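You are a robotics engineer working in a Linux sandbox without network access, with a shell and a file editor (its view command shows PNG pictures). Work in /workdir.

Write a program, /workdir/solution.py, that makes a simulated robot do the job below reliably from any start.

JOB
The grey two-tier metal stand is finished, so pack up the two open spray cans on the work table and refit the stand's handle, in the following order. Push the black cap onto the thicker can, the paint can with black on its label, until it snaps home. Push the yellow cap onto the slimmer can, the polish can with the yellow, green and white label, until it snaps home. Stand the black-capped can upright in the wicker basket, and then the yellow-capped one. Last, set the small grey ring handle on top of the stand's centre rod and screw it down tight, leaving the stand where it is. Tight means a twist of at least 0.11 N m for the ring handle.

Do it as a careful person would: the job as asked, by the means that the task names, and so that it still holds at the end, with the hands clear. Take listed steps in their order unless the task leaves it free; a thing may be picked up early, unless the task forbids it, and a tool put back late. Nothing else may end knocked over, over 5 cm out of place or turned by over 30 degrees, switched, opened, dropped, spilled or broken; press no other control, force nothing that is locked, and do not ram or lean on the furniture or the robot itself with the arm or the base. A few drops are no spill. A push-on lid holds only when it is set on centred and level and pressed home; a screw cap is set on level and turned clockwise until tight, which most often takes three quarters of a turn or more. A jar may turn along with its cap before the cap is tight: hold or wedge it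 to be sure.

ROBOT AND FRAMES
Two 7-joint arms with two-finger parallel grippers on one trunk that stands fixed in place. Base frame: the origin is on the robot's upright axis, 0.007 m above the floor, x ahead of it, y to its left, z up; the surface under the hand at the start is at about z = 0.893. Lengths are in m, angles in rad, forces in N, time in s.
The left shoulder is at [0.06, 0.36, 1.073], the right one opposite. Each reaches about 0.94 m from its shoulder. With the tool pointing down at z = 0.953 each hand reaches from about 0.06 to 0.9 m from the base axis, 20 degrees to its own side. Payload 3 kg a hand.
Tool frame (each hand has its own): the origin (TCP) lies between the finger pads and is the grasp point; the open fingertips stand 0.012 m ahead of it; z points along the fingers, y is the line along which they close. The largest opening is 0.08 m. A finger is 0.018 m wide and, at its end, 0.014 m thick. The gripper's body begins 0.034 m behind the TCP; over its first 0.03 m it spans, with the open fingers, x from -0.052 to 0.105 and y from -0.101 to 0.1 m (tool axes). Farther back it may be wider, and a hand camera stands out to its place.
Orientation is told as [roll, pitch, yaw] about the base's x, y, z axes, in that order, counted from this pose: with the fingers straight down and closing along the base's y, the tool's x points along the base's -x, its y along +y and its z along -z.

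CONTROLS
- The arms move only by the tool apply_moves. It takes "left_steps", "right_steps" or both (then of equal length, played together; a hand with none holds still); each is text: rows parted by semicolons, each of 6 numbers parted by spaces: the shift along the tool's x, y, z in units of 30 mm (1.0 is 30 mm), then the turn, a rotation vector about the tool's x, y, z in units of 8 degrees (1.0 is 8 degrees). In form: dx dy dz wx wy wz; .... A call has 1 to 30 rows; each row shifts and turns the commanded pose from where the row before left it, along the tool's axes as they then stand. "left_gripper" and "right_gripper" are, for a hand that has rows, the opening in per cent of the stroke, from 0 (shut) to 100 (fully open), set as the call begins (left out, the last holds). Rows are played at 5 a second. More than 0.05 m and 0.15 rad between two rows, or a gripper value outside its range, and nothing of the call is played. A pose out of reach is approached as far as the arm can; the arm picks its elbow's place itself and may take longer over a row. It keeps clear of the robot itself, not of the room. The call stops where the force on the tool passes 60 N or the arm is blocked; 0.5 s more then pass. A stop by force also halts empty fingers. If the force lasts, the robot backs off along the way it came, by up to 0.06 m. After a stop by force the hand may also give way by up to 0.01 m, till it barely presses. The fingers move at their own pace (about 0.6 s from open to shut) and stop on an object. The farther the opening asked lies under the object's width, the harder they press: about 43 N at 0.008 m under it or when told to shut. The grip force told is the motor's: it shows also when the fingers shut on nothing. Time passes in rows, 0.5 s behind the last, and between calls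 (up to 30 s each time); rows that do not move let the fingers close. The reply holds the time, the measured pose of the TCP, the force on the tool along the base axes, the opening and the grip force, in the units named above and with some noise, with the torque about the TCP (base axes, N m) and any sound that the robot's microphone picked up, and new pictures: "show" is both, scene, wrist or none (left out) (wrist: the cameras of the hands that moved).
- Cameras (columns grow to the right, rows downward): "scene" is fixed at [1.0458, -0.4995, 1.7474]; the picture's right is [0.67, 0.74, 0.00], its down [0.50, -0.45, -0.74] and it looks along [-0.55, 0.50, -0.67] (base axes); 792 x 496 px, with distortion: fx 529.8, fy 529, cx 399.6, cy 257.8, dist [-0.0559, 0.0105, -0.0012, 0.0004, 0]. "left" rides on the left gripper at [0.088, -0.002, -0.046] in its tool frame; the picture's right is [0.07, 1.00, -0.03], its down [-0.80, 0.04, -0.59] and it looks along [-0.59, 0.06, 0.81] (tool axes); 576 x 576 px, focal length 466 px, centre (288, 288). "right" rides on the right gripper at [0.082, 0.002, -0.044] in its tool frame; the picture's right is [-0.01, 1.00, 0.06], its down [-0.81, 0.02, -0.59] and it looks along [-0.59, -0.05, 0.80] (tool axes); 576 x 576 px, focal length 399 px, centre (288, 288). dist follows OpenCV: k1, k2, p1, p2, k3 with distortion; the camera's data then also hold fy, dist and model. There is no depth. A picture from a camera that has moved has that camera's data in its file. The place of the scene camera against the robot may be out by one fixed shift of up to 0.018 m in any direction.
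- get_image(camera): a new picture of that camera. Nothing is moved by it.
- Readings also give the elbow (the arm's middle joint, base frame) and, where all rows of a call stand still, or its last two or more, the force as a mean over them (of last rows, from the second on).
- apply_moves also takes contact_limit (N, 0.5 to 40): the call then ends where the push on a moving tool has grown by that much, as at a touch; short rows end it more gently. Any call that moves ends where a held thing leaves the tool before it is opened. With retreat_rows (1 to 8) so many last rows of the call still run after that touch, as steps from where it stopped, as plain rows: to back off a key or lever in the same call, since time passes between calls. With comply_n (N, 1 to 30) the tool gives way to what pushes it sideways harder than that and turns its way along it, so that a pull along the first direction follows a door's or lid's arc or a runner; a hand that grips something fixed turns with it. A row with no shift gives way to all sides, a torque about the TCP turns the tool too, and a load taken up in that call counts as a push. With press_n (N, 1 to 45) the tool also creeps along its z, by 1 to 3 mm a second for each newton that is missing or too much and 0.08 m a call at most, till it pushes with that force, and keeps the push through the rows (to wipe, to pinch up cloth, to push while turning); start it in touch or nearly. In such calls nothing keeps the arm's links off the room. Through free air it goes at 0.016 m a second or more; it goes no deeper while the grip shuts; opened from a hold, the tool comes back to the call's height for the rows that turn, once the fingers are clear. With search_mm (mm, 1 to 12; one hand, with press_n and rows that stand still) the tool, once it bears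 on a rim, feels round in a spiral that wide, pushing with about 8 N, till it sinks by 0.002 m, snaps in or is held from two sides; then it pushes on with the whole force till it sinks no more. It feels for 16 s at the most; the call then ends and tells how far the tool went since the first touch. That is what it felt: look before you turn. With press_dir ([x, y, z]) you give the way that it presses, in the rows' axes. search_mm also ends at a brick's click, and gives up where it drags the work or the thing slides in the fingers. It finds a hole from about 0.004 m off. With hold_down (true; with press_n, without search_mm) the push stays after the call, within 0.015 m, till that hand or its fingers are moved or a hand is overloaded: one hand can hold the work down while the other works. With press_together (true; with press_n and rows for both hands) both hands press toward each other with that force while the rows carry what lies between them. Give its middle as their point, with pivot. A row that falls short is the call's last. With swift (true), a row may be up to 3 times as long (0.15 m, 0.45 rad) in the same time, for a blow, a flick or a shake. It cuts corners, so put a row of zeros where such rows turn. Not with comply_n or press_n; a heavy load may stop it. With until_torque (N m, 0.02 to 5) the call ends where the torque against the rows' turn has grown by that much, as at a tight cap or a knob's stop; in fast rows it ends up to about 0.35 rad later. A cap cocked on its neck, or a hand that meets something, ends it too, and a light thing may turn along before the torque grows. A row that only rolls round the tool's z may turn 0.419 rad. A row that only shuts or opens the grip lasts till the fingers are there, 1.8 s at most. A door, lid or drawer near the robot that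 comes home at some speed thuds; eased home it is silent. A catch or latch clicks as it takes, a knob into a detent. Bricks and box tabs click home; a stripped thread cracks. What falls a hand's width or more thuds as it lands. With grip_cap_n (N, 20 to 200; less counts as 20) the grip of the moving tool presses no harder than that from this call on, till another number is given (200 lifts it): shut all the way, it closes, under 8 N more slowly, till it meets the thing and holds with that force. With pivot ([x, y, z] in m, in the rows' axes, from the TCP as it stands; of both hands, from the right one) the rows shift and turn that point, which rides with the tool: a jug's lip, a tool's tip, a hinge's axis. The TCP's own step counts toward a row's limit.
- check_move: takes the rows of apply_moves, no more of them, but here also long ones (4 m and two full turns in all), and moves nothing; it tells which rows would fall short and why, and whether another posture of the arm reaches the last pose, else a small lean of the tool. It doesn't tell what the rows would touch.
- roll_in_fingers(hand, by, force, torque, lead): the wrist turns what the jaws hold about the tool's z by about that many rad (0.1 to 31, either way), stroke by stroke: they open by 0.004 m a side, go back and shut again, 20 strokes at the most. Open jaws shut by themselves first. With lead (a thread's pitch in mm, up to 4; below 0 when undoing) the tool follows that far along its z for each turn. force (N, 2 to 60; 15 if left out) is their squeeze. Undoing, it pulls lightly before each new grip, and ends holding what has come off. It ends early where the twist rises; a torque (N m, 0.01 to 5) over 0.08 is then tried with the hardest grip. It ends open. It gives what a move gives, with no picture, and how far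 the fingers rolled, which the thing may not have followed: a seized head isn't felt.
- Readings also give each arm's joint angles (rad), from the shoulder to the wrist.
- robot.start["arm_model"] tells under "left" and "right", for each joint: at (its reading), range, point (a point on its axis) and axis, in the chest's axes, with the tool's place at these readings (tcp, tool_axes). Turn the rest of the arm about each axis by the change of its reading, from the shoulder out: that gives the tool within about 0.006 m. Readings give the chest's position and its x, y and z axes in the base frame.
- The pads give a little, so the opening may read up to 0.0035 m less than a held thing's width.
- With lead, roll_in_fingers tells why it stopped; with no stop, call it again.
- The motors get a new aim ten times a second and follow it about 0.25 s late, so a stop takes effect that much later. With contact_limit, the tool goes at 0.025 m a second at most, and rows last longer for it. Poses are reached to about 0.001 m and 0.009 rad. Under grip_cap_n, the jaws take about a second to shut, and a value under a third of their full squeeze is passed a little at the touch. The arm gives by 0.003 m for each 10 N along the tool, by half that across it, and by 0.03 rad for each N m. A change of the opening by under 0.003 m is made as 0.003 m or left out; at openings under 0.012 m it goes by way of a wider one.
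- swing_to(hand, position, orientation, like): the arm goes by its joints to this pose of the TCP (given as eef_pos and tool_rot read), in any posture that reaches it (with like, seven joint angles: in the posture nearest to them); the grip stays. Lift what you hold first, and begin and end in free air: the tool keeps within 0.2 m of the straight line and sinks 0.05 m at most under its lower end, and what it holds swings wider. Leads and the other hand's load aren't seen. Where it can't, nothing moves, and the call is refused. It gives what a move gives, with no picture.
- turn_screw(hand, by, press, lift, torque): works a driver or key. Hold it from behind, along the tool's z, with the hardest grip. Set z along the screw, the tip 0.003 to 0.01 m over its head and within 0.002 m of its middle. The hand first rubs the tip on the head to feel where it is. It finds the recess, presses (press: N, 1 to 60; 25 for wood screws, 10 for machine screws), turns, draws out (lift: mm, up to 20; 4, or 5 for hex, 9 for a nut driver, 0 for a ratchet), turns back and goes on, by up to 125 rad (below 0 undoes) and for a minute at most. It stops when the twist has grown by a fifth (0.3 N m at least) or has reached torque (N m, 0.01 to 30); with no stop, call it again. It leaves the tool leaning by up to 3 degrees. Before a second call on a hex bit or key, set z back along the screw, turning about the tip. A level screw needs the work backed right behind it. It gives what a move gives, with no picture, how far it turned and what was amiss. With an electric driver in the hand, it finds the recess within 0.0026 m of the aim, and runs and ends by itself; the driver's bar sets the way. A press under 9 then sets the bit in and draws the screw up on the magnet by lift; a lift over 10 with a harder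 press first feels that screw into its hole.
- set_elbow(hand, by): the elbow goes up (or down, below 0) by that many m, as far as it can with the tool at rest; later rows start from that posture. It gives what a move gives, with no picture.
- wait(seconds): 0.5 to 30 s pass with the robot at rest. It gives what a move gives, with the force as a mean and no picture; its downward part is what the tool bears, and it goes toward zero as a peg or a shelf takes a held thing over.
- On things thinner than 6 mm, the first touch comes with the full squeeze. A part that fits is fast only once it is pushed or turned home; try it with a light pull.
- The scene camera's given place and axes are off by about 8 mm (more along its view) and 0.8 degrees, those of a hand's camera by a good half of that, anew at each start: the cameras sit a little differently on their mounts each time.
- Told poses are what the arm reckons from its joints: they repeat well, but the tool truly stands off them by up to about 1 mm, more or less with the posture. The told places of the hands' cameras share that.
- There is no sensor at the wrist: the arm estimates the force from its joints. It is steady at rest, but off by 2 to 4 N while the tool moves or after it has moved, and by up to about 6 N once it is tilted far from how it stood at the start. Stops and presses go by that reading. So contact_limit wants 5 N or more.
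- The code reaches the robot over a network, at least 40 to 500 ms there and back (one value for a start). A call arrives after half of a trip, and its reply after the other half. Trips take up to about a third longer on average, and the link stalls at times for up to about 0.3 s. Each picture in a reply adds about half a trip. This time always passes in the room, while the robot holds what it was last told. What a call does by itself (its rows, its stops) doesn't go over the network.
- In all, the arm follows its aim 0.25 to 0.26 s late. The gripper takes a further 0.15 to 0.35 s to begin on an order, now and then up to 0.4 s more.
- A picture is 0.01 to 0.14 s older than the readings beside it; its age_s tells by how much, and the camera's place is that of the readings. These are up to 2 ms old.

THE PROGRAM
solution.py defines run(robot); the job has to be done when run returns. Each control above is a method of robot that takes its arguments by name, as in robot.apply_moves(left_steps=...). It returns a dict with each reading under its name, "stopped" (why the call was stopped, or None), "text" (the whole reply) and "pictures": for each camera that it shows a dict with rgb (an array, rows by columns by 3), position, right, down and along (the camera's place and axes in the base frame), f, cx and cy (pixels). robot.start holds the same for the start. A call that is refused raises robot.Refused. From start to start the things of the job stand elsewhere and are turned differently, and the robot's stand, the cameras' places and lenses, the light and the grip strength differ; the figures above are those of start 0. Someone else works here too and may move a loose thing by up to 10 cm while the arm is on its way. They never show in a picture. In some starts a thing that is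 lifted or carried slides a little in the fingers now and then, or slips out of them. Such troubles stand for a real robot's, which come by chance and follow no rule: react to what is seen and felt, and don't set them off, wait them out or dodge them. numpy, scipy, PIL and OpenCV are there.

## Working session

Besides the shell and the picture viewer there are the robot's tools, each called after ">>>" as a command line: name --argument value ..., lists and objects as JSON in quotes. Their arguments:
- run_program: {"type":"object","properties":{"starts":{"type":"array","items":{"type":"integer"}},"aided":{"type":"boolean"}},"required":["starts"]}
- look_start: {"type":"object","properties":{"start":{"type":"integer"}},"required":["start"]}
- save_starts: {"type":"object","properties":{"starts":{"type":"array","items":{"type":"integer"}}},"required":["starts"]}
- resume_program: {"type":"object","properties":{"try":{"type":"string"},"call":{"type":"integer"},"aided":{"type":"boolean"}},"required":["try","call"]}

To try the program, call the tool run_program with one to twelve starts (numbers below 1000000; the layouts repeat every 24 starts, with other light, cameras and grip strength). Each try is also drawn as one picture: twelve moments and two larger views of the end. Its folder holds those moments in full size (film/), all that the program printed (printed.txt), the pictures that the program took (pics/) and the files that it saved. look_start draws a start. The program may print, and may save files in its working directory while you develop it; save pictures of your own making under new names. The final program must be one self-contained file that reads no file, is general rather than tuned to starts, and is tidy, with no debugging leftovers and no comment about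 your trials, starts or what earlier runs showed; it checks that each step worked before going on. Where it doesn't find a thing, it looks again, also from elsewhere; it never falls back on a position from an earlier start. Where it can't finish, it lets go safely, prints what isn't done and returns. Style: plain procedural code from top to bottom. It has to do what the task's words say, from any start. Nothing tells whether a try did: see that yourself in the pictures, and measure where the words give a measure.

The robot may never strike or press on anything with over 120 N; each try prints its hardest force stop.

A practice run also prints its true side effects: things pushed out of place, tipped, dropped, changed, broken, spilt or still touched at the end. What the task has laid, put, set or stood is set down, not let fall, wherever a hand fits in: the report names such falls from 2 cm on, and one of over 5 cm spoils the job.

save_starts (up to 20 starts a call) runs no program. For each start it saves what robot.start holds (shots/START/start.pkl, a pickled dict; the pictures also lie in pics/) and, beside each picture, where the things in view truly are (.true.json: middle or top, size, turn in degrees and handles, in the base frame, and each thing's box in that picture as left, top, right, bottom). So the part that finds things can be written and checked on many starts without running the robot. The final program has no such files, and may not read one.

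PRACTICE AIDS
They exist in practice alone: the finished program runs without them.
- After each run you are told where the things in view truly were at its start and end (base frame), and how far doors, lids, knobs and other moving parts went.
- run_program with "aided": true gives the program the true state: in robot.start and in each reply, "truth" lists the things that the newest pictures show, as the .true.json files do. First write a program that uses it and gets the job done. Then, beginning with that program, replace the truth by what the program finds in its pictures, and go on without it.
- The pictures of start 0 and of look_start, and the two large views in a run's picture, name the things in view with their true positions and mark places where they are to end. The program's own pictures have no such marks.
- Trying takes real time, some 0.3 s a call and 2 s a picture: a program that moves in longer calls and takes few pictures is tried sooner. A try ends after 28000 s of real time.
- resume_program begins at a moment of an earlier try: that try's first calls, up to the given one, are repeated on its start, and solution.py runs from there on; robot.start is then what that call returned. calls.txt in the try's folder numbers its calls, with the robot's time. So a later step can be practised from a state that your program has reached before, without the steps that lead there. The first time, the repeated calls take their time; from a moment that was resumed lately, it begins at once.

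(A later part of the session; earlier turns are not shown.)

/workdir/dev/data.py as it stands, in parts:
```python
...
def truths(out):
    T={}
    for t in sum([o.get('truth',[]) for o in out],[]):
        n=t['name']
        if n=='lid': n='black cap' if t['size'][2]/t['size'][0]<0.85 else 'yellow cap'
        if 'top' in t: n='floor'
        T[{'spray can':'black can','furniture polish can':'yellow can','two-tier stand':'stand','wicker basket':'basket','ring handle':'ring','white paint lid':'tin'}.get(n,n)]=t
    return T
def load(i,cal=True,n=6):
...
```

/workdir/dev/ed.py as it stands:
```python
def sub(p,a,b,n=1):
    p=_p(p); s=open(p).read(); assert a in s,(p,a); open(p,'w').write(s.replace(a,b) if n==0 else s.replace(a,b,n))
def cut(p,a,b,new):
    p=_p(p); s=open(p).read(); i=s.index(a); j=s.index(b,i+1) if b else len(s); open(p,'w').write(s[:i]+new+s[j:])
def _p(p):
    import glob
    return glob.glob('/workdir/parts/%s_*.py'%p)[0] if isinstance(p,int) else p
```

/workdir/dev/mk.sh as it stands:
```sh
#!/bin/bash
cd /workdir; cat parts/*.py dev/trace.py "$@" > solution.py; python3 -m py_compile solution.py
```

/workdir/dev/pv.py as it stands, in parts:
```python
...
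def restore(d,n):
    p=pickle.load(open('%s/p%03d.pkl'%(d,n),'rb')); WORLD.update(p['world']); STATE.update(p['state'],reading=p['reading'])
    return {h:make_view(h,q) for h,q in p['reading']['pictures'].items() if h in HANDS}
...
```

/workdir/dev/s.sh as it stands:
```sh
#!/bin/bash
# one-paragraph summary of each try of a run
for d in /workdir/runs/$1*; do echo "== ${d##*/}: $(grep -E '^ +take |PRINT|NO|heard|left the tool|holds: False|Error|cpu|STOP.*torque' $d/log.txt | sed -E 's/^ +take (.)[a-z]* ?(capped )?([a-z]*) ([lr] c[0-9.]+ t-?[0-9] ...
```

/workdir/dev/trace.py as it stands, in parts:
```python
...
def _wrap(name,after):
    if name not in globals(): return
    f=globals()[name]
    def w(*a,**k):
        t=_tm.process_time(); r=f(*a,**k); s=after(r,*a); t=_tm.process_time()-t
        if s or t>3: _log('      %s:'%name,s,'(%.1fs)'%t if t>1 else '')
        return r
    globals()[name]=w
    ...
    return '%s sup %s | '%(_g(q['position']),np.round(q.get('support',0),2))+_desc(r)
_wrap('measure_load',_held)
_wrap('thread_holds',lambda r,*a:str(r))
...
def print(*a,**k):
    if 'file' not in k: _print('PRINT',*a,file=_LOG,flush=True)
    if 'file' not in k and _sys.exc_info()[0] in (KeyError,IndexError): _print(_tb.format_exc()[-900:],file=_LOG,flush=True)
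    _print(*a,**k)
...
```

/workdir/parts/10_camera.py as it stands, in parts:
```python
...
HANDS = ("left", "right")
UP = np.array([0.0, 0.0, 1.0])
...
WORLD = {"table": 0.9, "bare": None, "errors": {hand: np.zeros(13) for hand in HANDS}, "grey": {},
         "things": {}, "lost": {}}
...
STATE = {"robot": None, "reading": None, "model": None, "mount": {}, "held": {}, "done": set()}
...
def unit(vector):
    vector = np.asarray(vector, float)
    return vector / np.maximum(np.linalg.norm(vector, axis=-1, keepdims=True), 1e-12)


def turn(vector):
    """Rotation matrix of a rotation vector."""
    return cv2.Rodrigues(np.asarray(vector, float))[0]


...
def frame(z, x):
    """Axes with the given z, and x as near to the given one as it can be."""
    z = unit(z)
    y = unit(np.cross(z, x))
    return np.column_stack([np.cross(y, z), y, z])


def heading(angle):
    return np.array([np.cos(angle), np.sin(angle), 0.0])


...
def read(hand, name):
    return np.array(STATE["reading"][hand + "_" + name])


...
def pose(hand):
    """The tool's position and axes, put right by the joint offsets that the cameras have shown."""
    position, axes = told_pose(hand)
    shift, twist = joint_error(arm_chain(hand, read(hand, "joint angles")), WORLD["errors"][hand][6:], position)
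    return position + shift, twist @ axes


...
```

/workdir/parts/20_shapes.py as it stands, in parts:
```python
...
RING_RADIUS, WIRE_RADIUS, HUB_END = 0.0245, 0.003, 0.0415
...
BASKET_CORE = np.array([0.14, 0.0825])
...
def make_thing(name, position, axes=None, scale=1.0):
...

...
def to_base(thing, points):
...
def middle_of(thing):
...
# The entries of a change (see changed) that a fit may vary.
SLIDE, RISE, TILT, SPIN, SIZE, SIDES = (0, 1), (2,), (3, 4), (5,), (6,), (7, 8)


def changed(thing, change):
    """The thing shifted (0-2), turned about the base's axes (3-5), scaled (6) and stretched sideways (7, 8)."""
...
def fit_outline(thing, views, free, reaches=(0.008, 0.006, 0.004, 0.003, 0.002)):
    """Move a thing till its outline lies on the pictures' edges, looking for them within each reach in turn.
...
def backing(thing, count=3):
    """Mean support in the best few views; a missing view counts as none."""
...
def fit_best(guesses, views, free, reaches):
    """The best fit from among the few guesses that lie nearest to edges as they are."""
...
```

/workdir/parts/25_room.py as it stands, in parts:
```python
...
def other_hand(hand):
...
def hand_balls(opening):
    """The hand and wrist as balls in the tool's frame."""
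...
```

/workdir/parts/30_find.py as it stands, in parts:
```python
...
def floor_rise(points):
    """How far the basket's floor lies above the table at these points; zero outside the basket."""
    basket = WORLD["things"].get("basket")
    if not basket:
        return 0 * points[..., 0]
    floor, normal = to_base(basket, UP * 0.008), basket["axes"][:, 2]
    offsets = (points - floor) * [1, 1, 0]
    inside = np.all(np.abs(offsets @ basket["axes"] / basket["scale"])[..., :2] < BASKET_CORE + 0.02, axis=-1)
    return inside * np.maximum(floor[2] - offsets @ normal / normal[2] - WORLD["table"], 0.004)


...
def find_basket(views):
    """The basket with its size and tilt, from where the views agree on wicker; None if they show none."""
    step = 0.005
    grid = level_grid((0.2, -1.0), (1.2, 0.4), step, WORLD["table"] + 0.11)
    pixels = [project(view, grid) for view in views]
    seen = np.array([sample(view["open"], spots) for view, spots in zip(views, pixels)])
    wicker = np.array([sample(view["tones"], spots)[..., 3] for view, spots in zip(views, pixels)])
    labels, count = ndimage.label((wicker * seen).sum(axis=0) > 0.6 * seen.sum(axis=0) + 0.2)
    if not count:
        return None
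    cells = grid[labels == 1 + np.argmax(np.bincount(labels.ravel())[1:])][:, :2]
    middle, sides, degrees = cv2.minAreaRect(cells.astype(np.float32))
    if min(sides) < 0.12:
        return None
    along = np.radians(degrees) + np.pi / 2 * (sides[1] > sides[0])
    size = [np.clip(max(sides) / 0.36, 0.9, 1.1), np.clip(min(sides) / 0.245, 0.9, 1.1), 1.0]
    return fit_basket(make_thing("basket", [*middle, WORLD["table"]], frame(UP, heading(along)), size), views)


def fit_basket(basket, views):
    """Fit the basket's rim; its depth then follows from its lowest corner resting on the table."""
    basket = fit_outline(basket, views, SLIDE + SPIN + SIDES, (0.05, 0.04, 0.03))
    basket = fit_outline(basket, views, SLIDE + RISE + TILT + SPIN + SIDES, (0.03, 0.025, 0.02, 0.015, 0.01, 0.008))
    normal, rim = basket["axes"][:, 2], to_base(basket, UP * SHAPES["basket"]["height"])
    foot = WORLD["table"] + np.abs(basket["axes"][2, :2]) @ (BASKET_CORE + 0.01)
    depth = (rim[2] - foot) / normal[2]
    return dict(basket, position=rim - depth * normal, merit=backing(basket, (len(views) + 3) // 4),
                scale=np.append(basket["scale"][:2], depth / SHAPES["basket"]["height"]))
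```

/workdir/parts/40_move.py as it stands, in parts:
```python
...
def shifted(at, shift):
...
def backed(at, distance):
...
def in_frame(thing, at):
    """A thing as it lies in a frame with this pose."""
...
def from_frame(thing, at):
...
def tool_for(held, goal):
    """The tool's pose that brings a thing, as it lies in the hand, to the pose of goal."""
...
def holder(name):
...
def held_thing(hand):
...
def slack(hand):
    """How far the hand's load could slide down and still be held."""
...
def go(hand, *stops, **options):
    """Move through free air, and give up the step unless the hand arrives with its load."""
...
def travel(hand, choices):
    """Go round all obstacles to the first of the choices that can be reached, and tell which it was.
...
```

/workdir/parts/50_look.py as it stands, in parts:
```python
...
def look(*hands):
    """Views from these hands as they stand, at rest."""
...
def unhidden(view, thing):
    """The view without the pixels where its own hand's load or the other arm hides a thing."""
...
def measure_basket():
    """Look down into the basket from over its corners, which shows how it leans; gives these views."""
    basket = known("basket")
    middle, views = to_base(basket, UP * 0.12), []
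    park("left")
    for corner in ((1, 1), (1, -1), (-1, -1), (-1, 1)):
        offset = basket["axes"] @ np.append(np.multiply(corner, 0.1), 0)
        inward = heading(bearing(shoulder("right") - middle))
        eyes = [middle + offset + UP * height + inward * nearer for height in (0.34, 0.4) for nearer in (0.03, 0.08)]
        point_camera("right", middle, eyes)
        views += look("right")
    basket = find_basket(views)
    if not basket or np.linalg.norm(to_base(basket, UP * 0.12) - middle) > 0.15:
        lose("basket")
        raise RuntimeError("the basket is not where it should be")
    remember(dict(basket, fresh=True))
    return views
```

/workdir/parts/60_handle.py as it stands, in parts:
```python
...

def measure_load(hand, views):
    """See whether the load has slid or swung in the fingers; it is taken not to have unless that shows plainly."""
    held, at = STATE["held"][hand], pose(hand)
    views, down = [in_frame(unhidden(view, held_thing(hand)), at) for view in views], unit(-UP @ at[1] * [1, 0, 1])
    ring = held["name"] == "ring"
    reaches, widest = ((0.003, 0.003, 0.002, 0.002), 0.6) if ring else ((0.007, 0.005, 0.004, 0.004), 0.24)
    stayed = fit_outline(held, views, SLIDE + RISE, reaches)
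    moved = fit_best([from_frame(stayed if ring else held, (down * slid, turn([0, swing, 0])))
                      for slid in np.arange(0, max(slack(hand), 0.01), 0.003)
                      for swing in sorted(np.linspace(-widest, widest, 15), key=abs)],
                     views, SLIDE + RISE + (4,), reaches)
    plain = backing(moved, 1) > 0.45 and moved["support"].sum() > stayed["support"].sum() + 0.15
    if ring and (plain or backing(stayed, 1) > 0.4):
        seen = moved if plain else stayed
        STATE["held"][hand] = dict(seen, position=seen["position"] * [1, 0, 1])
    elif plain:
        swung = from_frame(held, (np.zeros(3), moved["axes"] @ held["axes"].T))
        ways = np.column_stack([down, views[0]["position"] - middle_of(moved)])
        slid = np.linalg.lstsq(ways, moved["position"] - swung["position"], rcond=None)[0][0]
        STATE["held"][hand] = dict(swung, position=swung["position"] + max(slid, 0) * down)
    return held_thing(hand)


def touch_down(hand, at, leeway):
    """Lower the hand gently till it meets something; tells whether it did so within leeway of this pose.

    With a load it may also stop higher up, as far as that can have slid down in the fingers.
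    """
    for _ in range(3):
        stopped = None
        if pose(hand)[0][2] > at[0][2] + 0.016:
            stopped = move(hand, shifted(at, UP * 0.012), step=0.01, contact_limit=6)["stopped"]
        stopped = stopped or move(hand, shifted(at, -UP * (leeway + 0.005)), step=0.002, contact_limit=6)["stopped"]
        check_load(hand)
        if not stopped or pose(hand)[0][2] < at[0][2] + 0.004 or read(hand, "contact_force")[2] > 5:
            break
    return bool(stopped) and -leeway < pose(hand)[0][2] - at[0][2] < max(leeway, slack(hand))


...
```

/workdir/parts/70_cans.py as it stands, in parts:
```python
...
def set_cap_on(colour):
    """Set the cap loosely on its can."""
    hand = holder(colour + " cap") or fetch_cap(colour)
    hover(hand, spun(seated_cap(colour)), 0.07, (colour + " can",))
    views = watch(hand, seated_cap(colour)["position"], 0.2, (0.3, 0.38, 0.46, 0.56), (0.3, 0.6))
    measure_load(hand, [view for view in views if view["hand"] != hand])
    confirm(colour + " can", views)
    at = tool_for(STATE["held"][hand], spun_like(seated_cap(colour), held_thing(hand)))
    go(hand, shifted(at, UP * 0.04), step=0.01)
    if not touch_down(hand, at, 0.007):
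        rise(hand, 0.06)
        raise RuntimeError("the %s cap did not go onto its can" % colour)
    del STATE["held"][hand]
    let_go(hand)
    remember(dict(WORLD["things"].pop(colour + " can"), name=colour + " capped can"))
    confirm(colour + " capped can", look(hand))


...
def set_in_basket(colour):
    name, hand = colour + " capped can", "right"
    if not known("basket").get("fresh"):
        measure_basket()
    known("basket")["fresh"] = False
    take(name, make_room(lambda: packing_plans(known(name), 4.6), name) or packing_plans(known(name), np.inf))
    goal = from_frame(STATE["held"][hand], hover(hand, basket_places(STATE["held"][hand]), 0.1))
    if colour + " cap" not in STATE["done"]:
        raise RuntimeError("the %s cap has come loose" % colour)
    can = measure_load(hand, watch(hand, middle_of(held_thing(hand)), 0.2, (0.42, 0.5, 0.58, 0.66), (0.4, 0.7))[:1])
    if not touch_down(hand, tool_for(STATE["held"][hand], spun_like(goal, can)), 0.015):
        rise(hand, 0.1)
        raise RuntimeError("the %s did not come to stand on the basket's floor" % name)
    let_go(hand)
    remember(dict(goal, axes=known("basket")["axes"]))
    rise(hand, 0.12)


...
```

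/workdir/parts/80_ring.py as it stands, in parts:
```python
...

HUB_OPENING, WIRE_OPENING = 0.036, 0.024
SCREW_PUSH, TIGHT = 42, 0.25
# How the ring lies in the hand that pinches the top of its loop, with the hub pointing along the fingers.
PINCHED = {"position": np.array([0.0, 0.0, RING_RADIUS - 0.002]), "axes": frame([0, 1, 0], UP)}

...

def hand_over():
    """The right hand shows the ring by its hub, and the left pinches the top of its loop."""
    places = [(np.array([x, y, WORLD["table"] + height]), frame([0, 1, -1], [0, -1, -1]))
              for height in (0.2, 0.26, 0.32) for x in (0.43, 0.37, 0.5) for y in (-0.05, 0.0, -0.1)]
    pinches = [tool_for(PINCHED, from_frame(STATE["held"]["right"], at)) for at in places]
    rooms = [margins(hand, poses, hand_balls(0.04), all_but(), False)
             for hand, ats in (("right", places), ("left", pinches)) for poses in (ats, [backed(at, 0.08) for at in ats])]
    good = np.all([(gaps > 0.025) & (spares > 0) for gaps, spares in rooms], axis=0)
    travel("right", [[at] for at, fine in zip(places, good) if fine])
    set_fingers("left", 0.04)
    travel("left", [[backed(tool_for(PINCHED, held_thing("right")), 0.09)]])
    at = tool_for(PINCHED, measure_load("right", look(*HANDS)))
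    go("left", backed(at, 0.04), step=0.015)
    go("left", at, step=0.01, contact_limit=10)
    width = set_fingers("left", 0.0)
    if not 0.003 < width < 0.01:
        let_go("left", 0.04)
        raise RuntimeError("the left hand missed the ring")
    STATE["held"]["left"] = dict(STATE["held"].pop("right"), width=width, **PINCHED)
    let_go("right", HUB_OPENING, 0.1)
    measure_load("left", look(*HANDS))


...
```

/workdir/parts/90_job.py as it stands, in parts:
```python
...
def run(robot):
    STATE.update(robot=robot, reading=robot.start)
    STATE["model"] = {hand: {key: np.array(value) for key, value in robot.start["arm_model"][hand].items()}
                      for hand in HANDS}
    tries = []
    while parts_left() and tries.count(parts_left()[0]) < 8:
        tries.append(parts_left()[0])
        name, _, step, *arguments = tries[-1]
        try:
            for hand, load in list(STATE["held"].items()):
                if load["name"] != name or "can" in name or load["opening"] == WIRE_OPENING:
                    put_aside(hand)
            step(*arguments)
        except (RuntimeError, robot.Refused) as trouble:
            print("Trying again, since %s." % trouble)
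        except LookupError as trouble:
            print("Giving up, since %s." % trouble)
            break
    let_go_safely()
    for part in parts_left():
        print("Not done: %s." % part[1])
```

View /workdir/tmp/a.png

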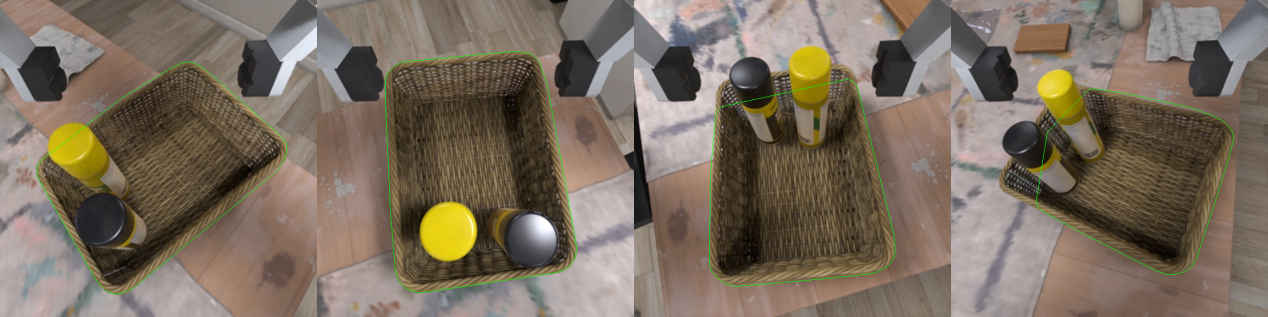

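```bash
cd /workdir/dev && cat > e_.py <<'EOF'
from ed import *
sub(30,'< BASKET_CORE + 0.02, axis=-1)','< BASKET_CORE + 0.03, axis=-1)')
sub(30,'''    return fit_basket(make_thing("basket", [*middle, WORLD["table"]], frame(UP, heading(along)), size), views)
''','''    return fit_basket(make_thing("basket", [*middle, WORLD["table"]], frame(UP, heading(along)), size), views, SIDES)
''')
sub(30,'def fit_basket(basket, views):','def fit_basket(basket, views, sides):')
sub(30,'SLIDE + SPIN + SIDES, (0.05','SLIDE + SPIN + sides, (0.05')
sub(30,'SLIDE + RISE + TILT + SPIN + SIDES, (0.03','SLIDE + RISE + TILT + SPIN + sides, (0.03')
sub(50,'''    basket = find_basket(views)
    if not basket or np.linalg.norm(to_base(basket, UP * 0.12) - middle) > 0.15:
''','''    basket = fit_basket(basket, views, ()) if "fresh" in basket else None
    if not basket or basket["merit"] < 0.75:
        basket = find_basket(views)
    if not basket or np.linalg.norm(to_base(basket, UP * 0.12) - middle) > 0.15:
''')
cut(60,'def measure_load','def touch_down','''def slid_and_swung(hand, held, widest):
    """The ways in which a load may lie in the hand after sliding down and swinging by up to an angle."""
    down = unit(-UP @ pose(hand)[1] * [1, 0, 1])
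    return [from_frame(held, (down * slid, turn([0, swing, 0]))) for slid in np.arange(0, max(slack(hand), 0.01), 0.003)
            for swing in sorted(np.linspace(-widest, widest, 15), key=abs)]


def measure_load(hand, view):
    """See whether a can or cap has moved in the fingers; it is taken not to have unless the view shows it plainly."""
    held, reaches = STATE["held"][hand], (0.007, 0.005, 0.004, 0.004)
    view = in_frame(unhidden(view, held_thing(hand)), pose(hand))
    stayed = fit_outline(held, [view], SLIDE + RISE, reaches)
    moved = fit_best(slid_and_swung(hand, held, 0.24), [view], SLIDE + RISE + SWING, reaches)
    if backing(moved, 1) > max(0.45, backing(stayed, 1) + 0.15):
        swung = from_frame(held, (np.zeros(3), moved["axes"] @ held["axes"].T))
        ways = np.column_stack([unit(-UP @ pose(hand)[1] * [1, 0, 1]), view["position"] - middle_of(moved)])
        slid = np.linalg.lstsq(ways, moved["position"] - swung["position"], rcond=None)[0][0]
        STATE["held"][hand] = dict(swung, position=swung["position"] + max(slid, 0) * ways[:, 0])
    return held_thing(hand)


''')
sub(20,'''SLIDE, RISE, TILT, SPIN, SIZE, SIDES = (0, 1), (2,), (3, 4), (5,), (6,), (7, 8)
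''','''SLIDE, RISE, TILT, SPIN, SIZE, SIDES = (0, 1), (2,), (3, 4), (5,), (6,), (7, 8)
# Those that the finger pads leave free, for a thing that is given in the tool's frame.
ALONG_PADS, SWING = (0, 2), (4,)
''')
sub(70,'''    measure_load(hand, [view for view in views if view["hand"] != hand])
''','''    measure_load(hand, views[HANDS.index(other_hand(hand))])
''')
sub(70,'(0.4, 0.7))[:1])','(0.4, 0.7))[0])')
sub(80,'RING_RADIUS - 0.002]), "axes"','RING_RADIUS - 0.004]), "axes"')
sub(80,'def hand_over():','''def measure_ring(hand, views):
    """See how the ring lies between the pads."""
    views = [in_frame(view, pose(hand)) for view in views]
    ring = fit_best(slid_and_swung(hand, STATE["held"][hand], 0.6), views, ALONG_PADS + SWING,
                    (0.003, 0.003, 0.002, 0.002))
    if backing(ring, 1) < 0.4:
        raise RuntimeError("the ring does not show in the %s hand" % hand)
    STATE["held"][hand] = ring
    return held_thing(hand)


def hand_over():''')
sub(80,'''    travel("left", [[backed(tool_for(PINCHED, held_thing("right")), 0.09)]])
    at = tool_for(PINCHED, measure_load("right", look(*HANDS)))
''','''    ready = backed(tool_for(PINCHED, held_thing("right")), 0.09)
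    travel("left", [[shifted(ready, aside * pose("right")[1][:, 2]), ready] for aside in (0.08, 0.06, 0.04)])
    views = look("left")
    go("left", ready)
    at = tool_for(PINCHED, measure_ring("right", views + look(*HANDS)))
''')
sub(80,'''    measure_load("left", look(*HANDS))
''','''    measure_ring("left", look(*HANDS))
''')
sub(80,'''    measure_load(hand, views)
''','''    measure_ring(hand, views)
''')
sub('/workdir/dev/trace.py',"_wrap('measure_load',_held)","_wrap('measure_load',_held); _wrap('measure_ring',_held)")
EOF
python3 e_.py; cat > t_ringload.py <<'EOF'
from pv import *
for d in sorted(sum([glob.glob('/workdir/runs/%s*'%a) for a in sys.argv[1:]],[])):
    s=d[-11:]; L=open(d+'/log.txt').read().split('\n')
    for k,l in enumerate(L):
        if 'measure_' in l and '| ring' in l and k:
            n=int(L[k-1].split()[0]); V=restore(d,n); T=truths([STATE['reading']]); h=holder('ring')
            if 'ring' not in T: continue
            try: th=measure_ring(h,list(V.values()))
            except RuntimeError: s+=' | NONE'; continue
            c=to_base(th,np.array([0.0065,0,0]))
            s+=' | %s %s t%.1f/%s'%(th['support'].round(2),np.round(1e3*(c-T['ring']['centre']),1),np.degrees(np.arccos(-th['axes'][2,0])),T['ring']['tilt'])
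    print(s[:230])
EOF
python3 t_ringload.py 027 030_start51 030_start57 031
```

```text
027_start48 | [0.62] [ 0.  -0.5 -1.1] t48.9/50 | [0.79 0.64] [-0.9  0.6 -0.2] t50.4/51 | [0.7  0.42] [-0.2  0.7 -0.7] t0.2/0
027_start49 | [0.68] [0.2 1.8 1.5] t49.3/50 | [0.74 0.72] [-0.6  1.   0.5] t49.6/50 | [0.63 0.69] [-0.4  1.7  1. ] t50.4/51 | [0.71 0.66] [-0.9  1.   0.1] t50.1/51 | [0.63 0.49] [-0.9 -0.2  0.5] t1.1/1
027_start50 | [0.65] [ 0.4 -0.2 -2. ] t49.5/50 | [0.82 0.33] [-0.3 -0.1 -0.9] t49.9/49 | [0.65 0.29] [ 0.5  1.  -1.1] t0.1/1
027_start51 | [0.57] [-0.7 -2.2 -2.4] t48.3/50 | [0.85 0.44] [ 0.5  0.3 -0.5] t49.5/49 | [0.62 0.42] [-1.   1.4 -1.4] t0.3/0
027_start52 | [0.67] [0.4 1.8 2.2] t49.9/50 | [0.77 0.48] [-0.2 -1.   0.6] t50.1/49 | [0.61 0.27] [-0.1  0.6  0.3] t0.3/1
027_start53 | [0.7] [0.1 0.9 0.9] t49.3/50 | [0.73 0.52] [-0.3 -0.2  0.4] t49.2/50 | [0.63 0.53] [-0.1  0.5 -0.3] t0.3/1
030_start51 | [0.44 0.23] [ -0.3   4.  -10.7] t72.6/50 | [0.84 0.39] [-0.2  1.3 -0.1] t49.9/51 | [0.67 0.42] [-1.2  0.3 -0.3] t2.1/1
030_start57 | [0.46 0.58] [-0.  -1.3 -2.9] t46.2/50 | [0.67 0.61] [-0.   0.7  0.6] t49.8/50 | [0.7 0.5] [ 0.5  0.2 -0. ] t0.3/0
031_start49 | [0.67 0.71] [-0.2  1.3  1.4] t49.3/50 | [0.72 0.6 ] [-0.3 -0.3  0.7] t50.0/49 | [0.66 0.47] [-0.6  0.3  0.6] t0.9/1
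031_start50 | [0.66] [-0.   0.  -1.6] t49.5/50 | [0.83 0.63] [-0.3  0.3 -0.9] t49.5/49 | [0.73 0.44] [ 0.4  0.4 -0.5] t0.3/1
031_start53 | NONE | [0.73 0.58] [ 0.2 -0.1 -0.2] t49.7/50 | [0.68 0.54] [-0.4  0.5 -0. ] t1.3/1
031_start58 | [0.56] [-0.  -0.5 -0.1] t51.4/52 | NONE | NONE | NONE | NONE | [0.4  0.17] [  0.3  -7.  -27.4] t25.6/51 | NONE
031_start59 | [0.61] [0.4 1.6 1. ] t49.7/50 | [0.87 0.61] [-0.5 -0.2 -0.6] t50.0/50 | [0.55 0.42] [-0.1  0.5 -1.3] t0.6/1
031_start60
```

```bash
cd /workdir/dev && cat > e_.py <<'EOF'
from ed import *
cut(60,'def slid_and_swung','def touch_down','''def fit_load(hand, views, reaches, widest):
    """The load fitted in the tool's frame, and whether it has plainly slid down or swung, by up to an angle."""
    views = [in_frame(unhidden(view, held_thing(hand)), pose(hand)) for view in views]
    held, down = STATE["held"][hand], unit(-UP @ pose(hand)[1] * [1, 0, 1])
    stayed = fit_outline(held, views, SLIDE + RISE, reaches)
    moved = fit_best([from_frame(held, (down * slid, turn([0, swing, 0])))
                      for slid in np.arange(0, max(slack(hand), 0.01), 0.003)
                      for swing in sorted(np.linspace(-widest, widest, 15), key=abs)],
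                     views, SLIDE + RISE + SWING, reaches)
    plain = backing(moved, 1) > 0.45 and moved["support"].sum() > stayed["support"].sum() + 0.15
    return moved if plain else stayed, plain


def measure_load(hand, view):
    """See from one side whether a can or cap has moved in the fingers; how far off it seems to be is not trusted."""
    held, at = STATE["held"][hand], pose(hand)
    seen, moved = fit_load(hand, [view], (0.007, 0.005, 0.004, 0.004), 0.24)
    if moved:
        swung = from_frame(held, (np.zeros(3), seen["axes"] @ held["axes"].T))
        down, sight = unit(-UP @ at[1] * [1, 0, 1]), in_frame(view, at)["position"] - middle_of(seen)
        slid = np.linalg.lstsq(np.column_stack([down, sight]), seen["position"] - swung["position"], rcond=None)[0][0]
        STATE["held"][hand] = dict(swung, position=swung["position"] + max(slid, 0) * down)
    return held_thing(hand)


''')
sub(20,'''# Those that the finger pads leave free, for a thing that is given in the tool's frame.
ALONG_PADS, SWING = (0, 2), (4,)
''','')
sub(20,'SLIDE, RISE, TILT, SPIN, SIZE, SIDES = (0, 1), (2,), (3, 4), (5,), (6,), (7, 8)','SLIDE, RISE, TILT, SWING, SPIN, SIZE, SIDES = (0, 1), (2,), (3, 4), (4,), (5,), (6,), (7, 8)')
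cut(80,'def measure_ring','def hand_over','''def measure_ring(hand, views):
    """See how the ring lies between the pads."""
    ring, _ = fit_load(hand, views, (0.004, 0.003, 0.003, 0.002, 0.002), 0.6)
    if backing(ring, 1) > 0.4 and abs(ring["position"][1]) < 0.006:
        STATE["held"][hand] = dict(ring, position=ring["position"] * [1, 0, 1])
    return held_thing(hand)


''')
EOF
python3 e_.py; python3 t_ringload.py 027 030_start51 030_start57 031
```

```text
027_start48 | [0.65] [0.  4.3 2.3] t50.4/50 | [0.79 0.64] [-0.9  0.6 -0.2] t50.4/51 | [0.71 0.46] [-0.1  0.6 -0.6] t0.2/0
027_start49 | [0.44 0.77] [0.2 0.8 0.9] t49.9/50 | [0.74 0.69] [-0.4  0.8  0.4] t49.6/50 | [0.63 0.68] [-0.4  1.8  1.1] t50.1/51 | [0.71 0.66] [-0.9  0.8 -0. ] t50.1/51 | [0.67 0.56] [-0.9 -0.2  0.4] t0.3/1
027_start50 | [0.67] [ 0.4  1.9 -0.3] t49.8/50 | [0.82 0.64] [-0.2  0.3 -0.5] t49.9/49 | [0.66 0.54] [ 0.7  0.9 -0.9] t0.3/1
027_start51 | [0.6] [-0.7  1.4  0.2] t49.8/50 | [0.85 0.44] [ 0.5  0.3 -0.4] t49.5/49 | [0.63 0.39] [-0.9  1.3 -1.3] t0.2/0
027_start52 | [0.65] [0.4 2.2 2.6] t50.1/50 | [0.77 0.58] [-0.2 -0.8  0.7] t50.1/49 | [0.62 0.29] [-0.1  0.6  0.4] t0.3/1
027_start53 | [0.25 0.75] [0.1 4.1 3.5] t49.8/50 | [0.75 0.54] [-0.2 -0.6  0. ] t49.2/50 | [0.64 0.52] [-0.1  0.5 -0.4] t0.3/1
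030_start51 | [0.6] [-0.3  2.2  1. ] t50.1/50 | [0.84 0.45] [-0.2  1.  -0.3] t49.9/51 | [0.71 0.4 ] [-1.2  0.3 -0.4] t0.4/1
030_start57 | [0.4  0.58] [-0.   1.2 -0.7] t46.5/50 | [0.66 0.58] [0.  0.4 0.4] t49.8/50 | [0.73 0.51] [ 0.4  0.2 -0.1] t0.5/0
031_start49 | [0.5  0.78] [-0.2  1.4  1.6] t49.7/50 | [0.71 0.68] [-0.5  0.1  1. ] t50.0/49 | [0.7  0.55] [-0.4  0.2  0.7] t0.1/1
031_start50 | [0.67] [-0.   2.6  0.5] t49.8/50 | [0.82 0.6 ] [-0.1  0.5 -0.7] t49.5/49 | [0.76 0.49] [ 0.4  0.3 -0.3] t0.4/1
031_start53 | [0.28 0.69] [0.2 4.4 4.2] t49.8/50 | [0.63 0.55] [ 0.2 -0.  -0.2] t49.7/50 | [0.66 0.53] [-0.4  0.5  0. ] t1.5/1
031_start58 | [0.51] [-0.   1.5  2.1] t50.0/52 | [0.41 0.16] [  0.4  -6.6 -25.8] t27.6/52 | [0.42 0.15] [ -0.3  -7.5 -27. ] t27.4/51 | [0.41 0.16] [ -0.2  -8.2 -27. ] t27.5/51 | [0.4  0.15] [  0.1  -7.9 -26.8] t27.5/51 | [0.15 0.5
031_start59 | [0.63] [0.4 3.8 2.5] t49.9/50 | [0.88 0.65] [-0.5 -0.  -0.4] t50.0/50 | [0.54 0.45] [-0.1  0.5 -1.2] t0.0/1
031_start60
```

```bash
cd /workdir/dev && cat > e_.py <<'EOF'
from ed import *
sub(90,'''                if load["name"] != name or "can" in name or load["opening"] == WIRE_OPENING:
''','''                if not (load["name"] == name and (name.endswith("cap") or load["opening"] == PINCH_OPENING)):
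''')
sub(80,'HUB_OPENING, WIRE_OPENING = 0.036, 0.024','HUB_OPENING, WIRE_OPENING, PINCH_OPENING = 0.036, 0.024, 0.04')
sub(80,'"axes": frame([0, 1, 0], UP)}','"axes": frame([0, 1, 0], UP), "opening": PINCH_OPENING}')
sub(80,'np.array([0.0, 0.0, RING_RADIUS - 0.004])','UP * (RING_RADIUS - 0.004)')
sub(80,'hand_balls(0.04)','hand_balls(PINCH_OPENING)')
sub(80,'"left", 0.04)','"left", PINCH_OPENING)',0)
EOF
python3 e_.py; ./mk.sh; sed -i 's/s\/PRINT Trying again, since\/!\/;/s\/PRINT Trying again, since(.{0,70}).*\/!\\1\/;/' s.sh; ./s.sh 031_start58
```

```text
== 031_start58: bcan r c1.7 t-45|bcap r c0.5 t-30|56 press snap|ycan r c2.9 t60|ycap l c1.3 t15|106 press snap|bcapped can r c2.0 t-82|ycapped can r c1.5 t-74|3 nr|r r c0.1 t0|203 go left the tool|! the ring slipped out of the fingers.|r r c0.2 t0|! the left hand was stopped: stopped in row 5 (left hand): the force on|2 ! the left hand missed the ring.|! the left hand was stopped: stopped in row 5 (left hand): the force on|! the left hand was stopped: stopped in row 4 (left hand): the force on|! the left hand was stopped: stopped in row 5 (left hand): the force on|! the left hand missed the ring.|PRINT While clearing the right hand: the ring is not where it should be.|PRINT Not done: screw the ring handle o
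```

>>> run_program --starts '[58,60,61,62,63,64,65,66]' --aided true

```text
start 58: the program ran to its end; ended at 805 s after 339 calls; force stops 0; side effects: none; picture: runs/033_start58/film.png
truly, at the start (base frame, m): spray can middle [0.961, -0.26, 1.004], turned 100.0 degrees; furniture polish can middle [0.936, -0.027, 1.015], turned 84.0 degrees; wicker basket top [0.679, -0.32, 0.917], turned -174.0 degrees; two-tier stand middle [0.699, 0.31, 1.06], turned -168.0 degrees
truly, at the end (base frame, m): spray can middle [0.766, -0.341, 1.011], turned 121.0 degrees; furniture polish can middle [0.59, -0.33, 1.022], turned -165.0 degrees; two-tier stand middle [0.696, 0.308, 1.06], turned -172.0 degrees; lid middle [0.59, -0.33, 1.122], turned -106.0 degrees; ring handle middle [0.696, 0.308, 1.245], turned -47.0 degrees
Trying again, since the yellow capped can slipped out of the fingers.

start 60: the program ran to its end; ended at 633 s after 279 calls; force stops 0; side effects: none; picture: runs/033_start60/film.png
truly, at the start (base frame, m): spray can middle [0.881, -0.223, 0.976], turned 12.0 degrees; furniture polish can middle [0.687, 0.069, 0.989], turned 179.0 degrees; wicker basket top [0.579, -0.587, 0.916], turned 73.0 degrees; two-tier stand middle [0.687, 0.245, 1.041], turned -9.0 degrees
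truly, at the end (base frame, m): spray can middle [0.571, -0.465, 0.989], turned 62.0 degrees; furniture polish can middle [0.592, -0.547, 1.011], turned 174.0 degrees; wicker basket top [0.579, -0.587, 0.917], turned 73.0 degrees; two-tier stand middle [0.686, 0.241, 1.041], turned -7.0 degrees; lid middle [0.573, -0.456, 1.068], turned -171.0 degrees; lid middle [0.595, -0.537, 1.103], turned -150.0 degrees; ring handle middle [0.686, 0.241, 1.226], turned -43.0 degrees

start 61: the program ran to its end; ended at 478 s after 224 calls; force stops 0; side effects: none; picture: runs/033_start61/film.png
truly, at the start (base frame, m): spray can middle [0.896, 0.044, 0.992], turned -4.0 degrees; furniture polish can middle [0.71, 0.105, 0.992], turned -115.0 degrees; wicker basket top [0.647, -0.562, 0.922], turned 77.0 degrees; two-tier stand middle [0.632, 0.359, 1.045], turned -2.0 degrees
truly, at the end (base frame, m): spray can middle [0.443, -0.14, 0.992], turned -92.0 degrees; furniture polish can middle [0.711, 0.106, 0.992], turned -116.0 degrees; wicker basket top [0.662, -0.597, 0.923], turned 70.0 degrees; two-tier stand middle [0.632, 0.359, 1.045], turned -2.0 degrees
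Trying again, since the black capped can slipped out of the fingers.
Trying again, since the black cap has come off its can.
Trying again, since the black can slipped out of the fingers.
Trying again, since the black can found nothing to rest on.
Trying again, since the black can found nothing to rest on.
Trying again, since the black can found nothing to rest on.
Trying again, since the black can found nothing to rest on.
Trying again, since the black can found nothing to rest on.
While clearing the right hand: the black can found nothing to rest on.
Not done: push the black cap onto the paint can.
Not done: stand the black-capped can in the basket.
Not done: stand the yellow-capped can in the basket.
Not done: screw the ring handle onto the stand.

start 62: the program ran to its end; ended at 642 s after 299 calls; force stops 0; side effects: polish aerosol tipped; polish aerosol/cap on the floor; polish aerosol was dropped, not set down; furniture polish can was let fall 5 cm into its place; picture: runs/033_start62/film.png
truly, at the start (base frame, m): spray can middle [0.972, -0.248, 0.986], turned -48.0 degrees; furniture polish can middle [0.809, 0.014, 0.997], turned 105.0 degrees; wicker basket top [0.621, -0.65, 0.924], turned 86.0 degrees; two-tier stand middle [0.643, 0.297, 1.047], turned -5.0 degrees
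truly, at the end (base frame, m): spray can middle [0.628, -0.553, 1.002], turned 0.0 degrees; furniture polish can middle [0.779, -0.379, 0.926], turned -1.0 degrees; wicker basket top [0.62, -0.649, 0.925], turned 86.0 degrees; two-tier stand middle [0.643, 0.297, 1.047], turned -5.0 degrees; lid middle [0.629, -0.543, 1.085], turned 40.0 degrees
Trying again, since the yellow capped can slipped out of the fingers.
Trying again, since the yellow cap has come off its can.
Trying again, since the yellow can found nothing to rest on.
Trying again, since the yellow can is not where it should be.
Trying again, since the yellow can is not where it should be.
Giving up, since the yellow can was not found.
Not done: push the yellow cap onto the polish can.
Not done: stand the yellow-capped can in the basket.
Not done: screw the ring handle onto the stand.

start 63: the program ran to its end; ended at 637 s after 287 calls; force stops 0; side effects: none; picture: runs/033_start63/film.png
truly, at the start (base frame, m): spray can middle [0.596, -0.018, 0.98], turned 128.0 degrees; furniture polish can middle [0.835, 0.024, 0.996], turned -20.0 degrees; wicker basket top [0.548, -0.359, 0.901], turned 179.0 degrees; two-tier stand middle [0.532, 0.328, 1.042], turned 90.0 degrees; lid middle [0.517, -0.135, 0.918], turned 32.0 degrees
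truly, at the end (base frame, m): spray can middle [0.459, -0.326, 0.989], turned 141.0 degrees; furniture polish can middle [0.571, -0.317, 1.005], turned 37.0 degrees; wicker basket top [0.548, -0.359, 0.901], turned 179.0 degrees; two-tier stand middle [0.535, 0.329, 1.042], turned 85.0 degrees; ring handle middle [0.535, 0.329, 1.227], turned -40.0 degrees; lid middle [0.458, -0.325, 1.071], turned 47.0 degrees; lid middle [0.571, -0.317, 1.103], turned 122.0 degrees
Trying again, since the black cap has come loose.

start 64: the program ran to its end; ended at 609 s after 280 calls; force stops 0; side effects: none; picture: runs/033_start64/film.png
truly, at the start (base frame, m): spray can middle [0.865, -0.4, 0.989], turned 24.0 degrees; furniture polish can middle [0.89, -0.173, 0.998], turned -63.0 degrees; wicker basket top [0.6, -0.398, 0.91], turned 173.0 degrees; two-tier stand middle [0.628, 0.316, 1.052], turned 9.0 degrees
truly, at the end (base frame, m): spray can middle [0.506, -0.426, 0.998], turned -67.0 degrees; furniture polish can middle [0.627, -0.441, 1.006], turned -149.0 degrees; two-tier stand middle [0.628, 0.316, 1.052], turned 12.0 degrees; ring handle middle [0.628, 0.316, 1.237], turned -37.0 degrees; lid middle [0.506, -0.426, 1.08], turned 39.0 degrees; lid middle [0.627, -0.441, 1.097], turned 117.0 degrees

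start 65: the program ran to its end; ended at 691 s after 290 calls; force stops 0; side effects: none; picture: runs/033_start65/film.png
truly, at the start (base frame, m): spray can middle [0.778, -0.07, 0.99], turned 27.0 degrees; furniture polish can middle [0.876, -0.051, 0.989], turned -123.0 degrees; wicker basket top [0.604, -0.358, 0.903], turned 177.0 degrees; two-tier stand middle [0.529, 0.372, 1.045], turned -179.0 degrees; wicker basket middle [0.604, -0.358, 0.961], turned 177.0 degrees; lid middle [0.571, -0.118, 0.923], turned 113.0 degrees; ring handle middle [0.545, 0.161, 0.901], turned 144.0 degrees
truly, at the end (base frame, m): spray can middle [0.515, -0.323, 0.998], turned 54.0 degrees; furniture polish can middle [0.637, -0.382, 0.997], turned 128.0 degrees; wicker basket top [0.604, -0.358, 0.903], turned 177.0 degrees; two-tier stand middle [0.531, 0.373, 1.045], turned 176.0 degrees; ring handle middle [0.531, 0.373, 1.231], turned -38.0 degrees; lid middle [0.515, -0.323, 1.087], turned 69.0 degrees; lid middle [0.636, -0.382, 1.085], turned 31.0 degrees
Trying again, since the yellow cap has come loose.

start 66: the program ran to its end; ended at 603 s after 266 calls; force stops 0; side effects: none; picture: runs/033_start66/film.png
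truly, at the start (base frame, m): spray can middle [0.616, -0.03, 0.981], turned 170.0 degrees; furniture polish can middle [0.896, -0.127, 0.994], turned 82.0 degrees; wicker basket top [0.603, -0.575, 0.921], turned 95.0 degrees; two-tier stand middle [0.591, 0.302, 1.045], turned 98.0 degrees
truly, at the end (base frame, m): spray can middle [0.555, -0.472, 0.996], turned -166.0 degrees; furniture polish can middle [0.898, -0.131, 0.994], turned 82.0 degrees; wicker basket top [0.602, -0.575, 0.922], turned 95.0 degrees; two-tier stand middle [0.591, 0.302, 1.045], turned 98.0 degrees; lid middle [0.554, -0.463, 1.076], turned 107.0 degrees
Trying again, since the black cap slipped out of the fingers.
Trying again, since the black capped can slipped out of the fingers.
Trying again, since the black capped can slipped out of the fingers.
Trying again, since the black capped can slipped out of the fingers.
Trying again, since the black capped can does not stand in the basket.
Trying again, since no hand can get at the black capped can.
Trying again, since no hand can get at the black capped can.
Trying again, since no hand can get at the black capped can.
Trying again, since no hand can get at the black capped can.
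Not done: stand the black-capped can in the basket.
Not done: stand the yellow-capped can in the basket.
Not done: screw the ring handle onto the stand.
```

```bash
cd /workdir && dev/s.sh 033
```

```text
== 033_start58: bcan r c1.7 t-45|bcap r c0.5 t-30|56 press snap|ycan r c2.9 t60|ycap l c0.8 t15|103 press snap|bcapped can r c2.0 t-82|ycapped can r c1.5 t-74|164 go left the tool|! the yellow capped can slipped out of the fingers.|ycapped can r c3.1 t21|ycapped can r c1.2 t-74|3 nr|r r c0.1 t0|T5|T4|T2|cpu 92
== 033_start60: bcap r c1.0 t-30|35 press snap|ycap l c0.4 t-0|65 press snap|bcapped can r c1.4 t-76|ycapped can r c1.3 t-72|r r c0.9 t-0|r r c0.5 t0|T5|3 T3|T23|T2|2 T3|cpu 66
== 033_start61: bcan l c1.9 t45|bcap r c0.2 t-0|53 press snap|ycap l c0.3 t-0|83 press snap|bcapped can r c1.5 t-84|109 go left the tool|! the black capped can slipped out of the fingers.|! the black cap has come off its can.|bcap r c3.0 t-60|bcan r c0.1 t-0|154 go left the tool|! the black can slipped out of the fingers.|158 go left the tool|bcan r c1.0 t0|5 ! the black can found nothing to rest on.|PRINT While clearing the right hand: the black can found nothing to rest on.|PRINT Not done: push the black cap onto the paint can.|PRINT Not done: stand the black-capped can in the basket.|PRINT Not done: stand the yellow-capped can in the basket.|PRINT Not done: screw the ring handle onto the stand.|cpu 72
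== 033_start62: bcan r c1.8 t45|bcap r c0.3 t-0|55 press snap|ycap l c0.9 t-30|87 press snap|bcapped can r c1.8 t-78|ycapped can r c2.0 t-72|150 go left the tool|151 check_load thud, thud, thud|! the yellow capped can slipped out of the fingers.|! the yellow cap has come off its can.|ycan r c1.5 t-32|! the yellow can found nothing to rest on.|184 set_fingers thud|! the yellow can is not where it should be.|ycan r c1.3 t-45|231 set_fingers thud|! the yellow can is not where it should be.|PRINT Giving up, since the yellow can was not found.|PRINT Not done: push the yellow cap onto the polish can.|PRINT Not done: stand the yellow-capped can in the basket.|PRINT Not done: screw the ring handle onto the stand.|c
== 033_start63: bcap l c0.2 t-0|23 touch_down snap STOP 11 (left hand): touch|ycap r c1.5 t-45|60 press snap|bcapped can r c2.3 t-78|86 go pop|! the black cap has come loose.|88 go snap|bcapped can r c2.0 t-78|ycapped can r c1.8 t-74|r r c1.8 t0|r r c0.4 t0|T5|T4|T3|cpu 65
== 033_start64: bcan r c1.1 t-30|bcap r c0.3 t-0|53 press snap|ycap r c1.1 t-30|84 press snap|bcapped can r c2.3 t-78|ycapped can r c1.8 t-70|r r c0.5 t0|r r c0.3 t0|T16|T5|T3|T2|cpu 62
== 033_start65: bcap r c1.2 t15|35 press snap|bcapped can r c1.6 t-82|ycap r c2.0 t-45|84 press snap|bcapped can r c2.3 t-82|ycapped can r c1.7 t-68|144 go pop|! the yellow cap has come loose.|150 set_fingers snap|ycapped can r c1.5 t-68|183 set_fingers snap|r r c0.2 t0|T5|T4|T3|cpu 70
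== 033_start66: bcap l c0.2 t-0|17 go left the tool|! the black cap slipped out of the fingers.|bcap l c0.1 t-0|63 press snap|ycap r c1.4 t-45|94 press snap|bcapped can r c1.1 t-76|121 go left the tool|! the black capped can slipped out of the fingers.|bcapped can r c1.0 t0|bcapped can r c1.1 t-76|171 go left the tool|! the black capped can slipped out of the fingers.|bcapped can r c1.1 t-76|205 go left the tool|! the black capped can slipped out of the fingers.|bcapped can r c1.1 t-76|! the black capped can does not stand in the basket.|take black capped can|! no hand can get at the black capped can.|take black capped can|! no hand can get at the black capped can.|take black capped can|! no hand can get at
```

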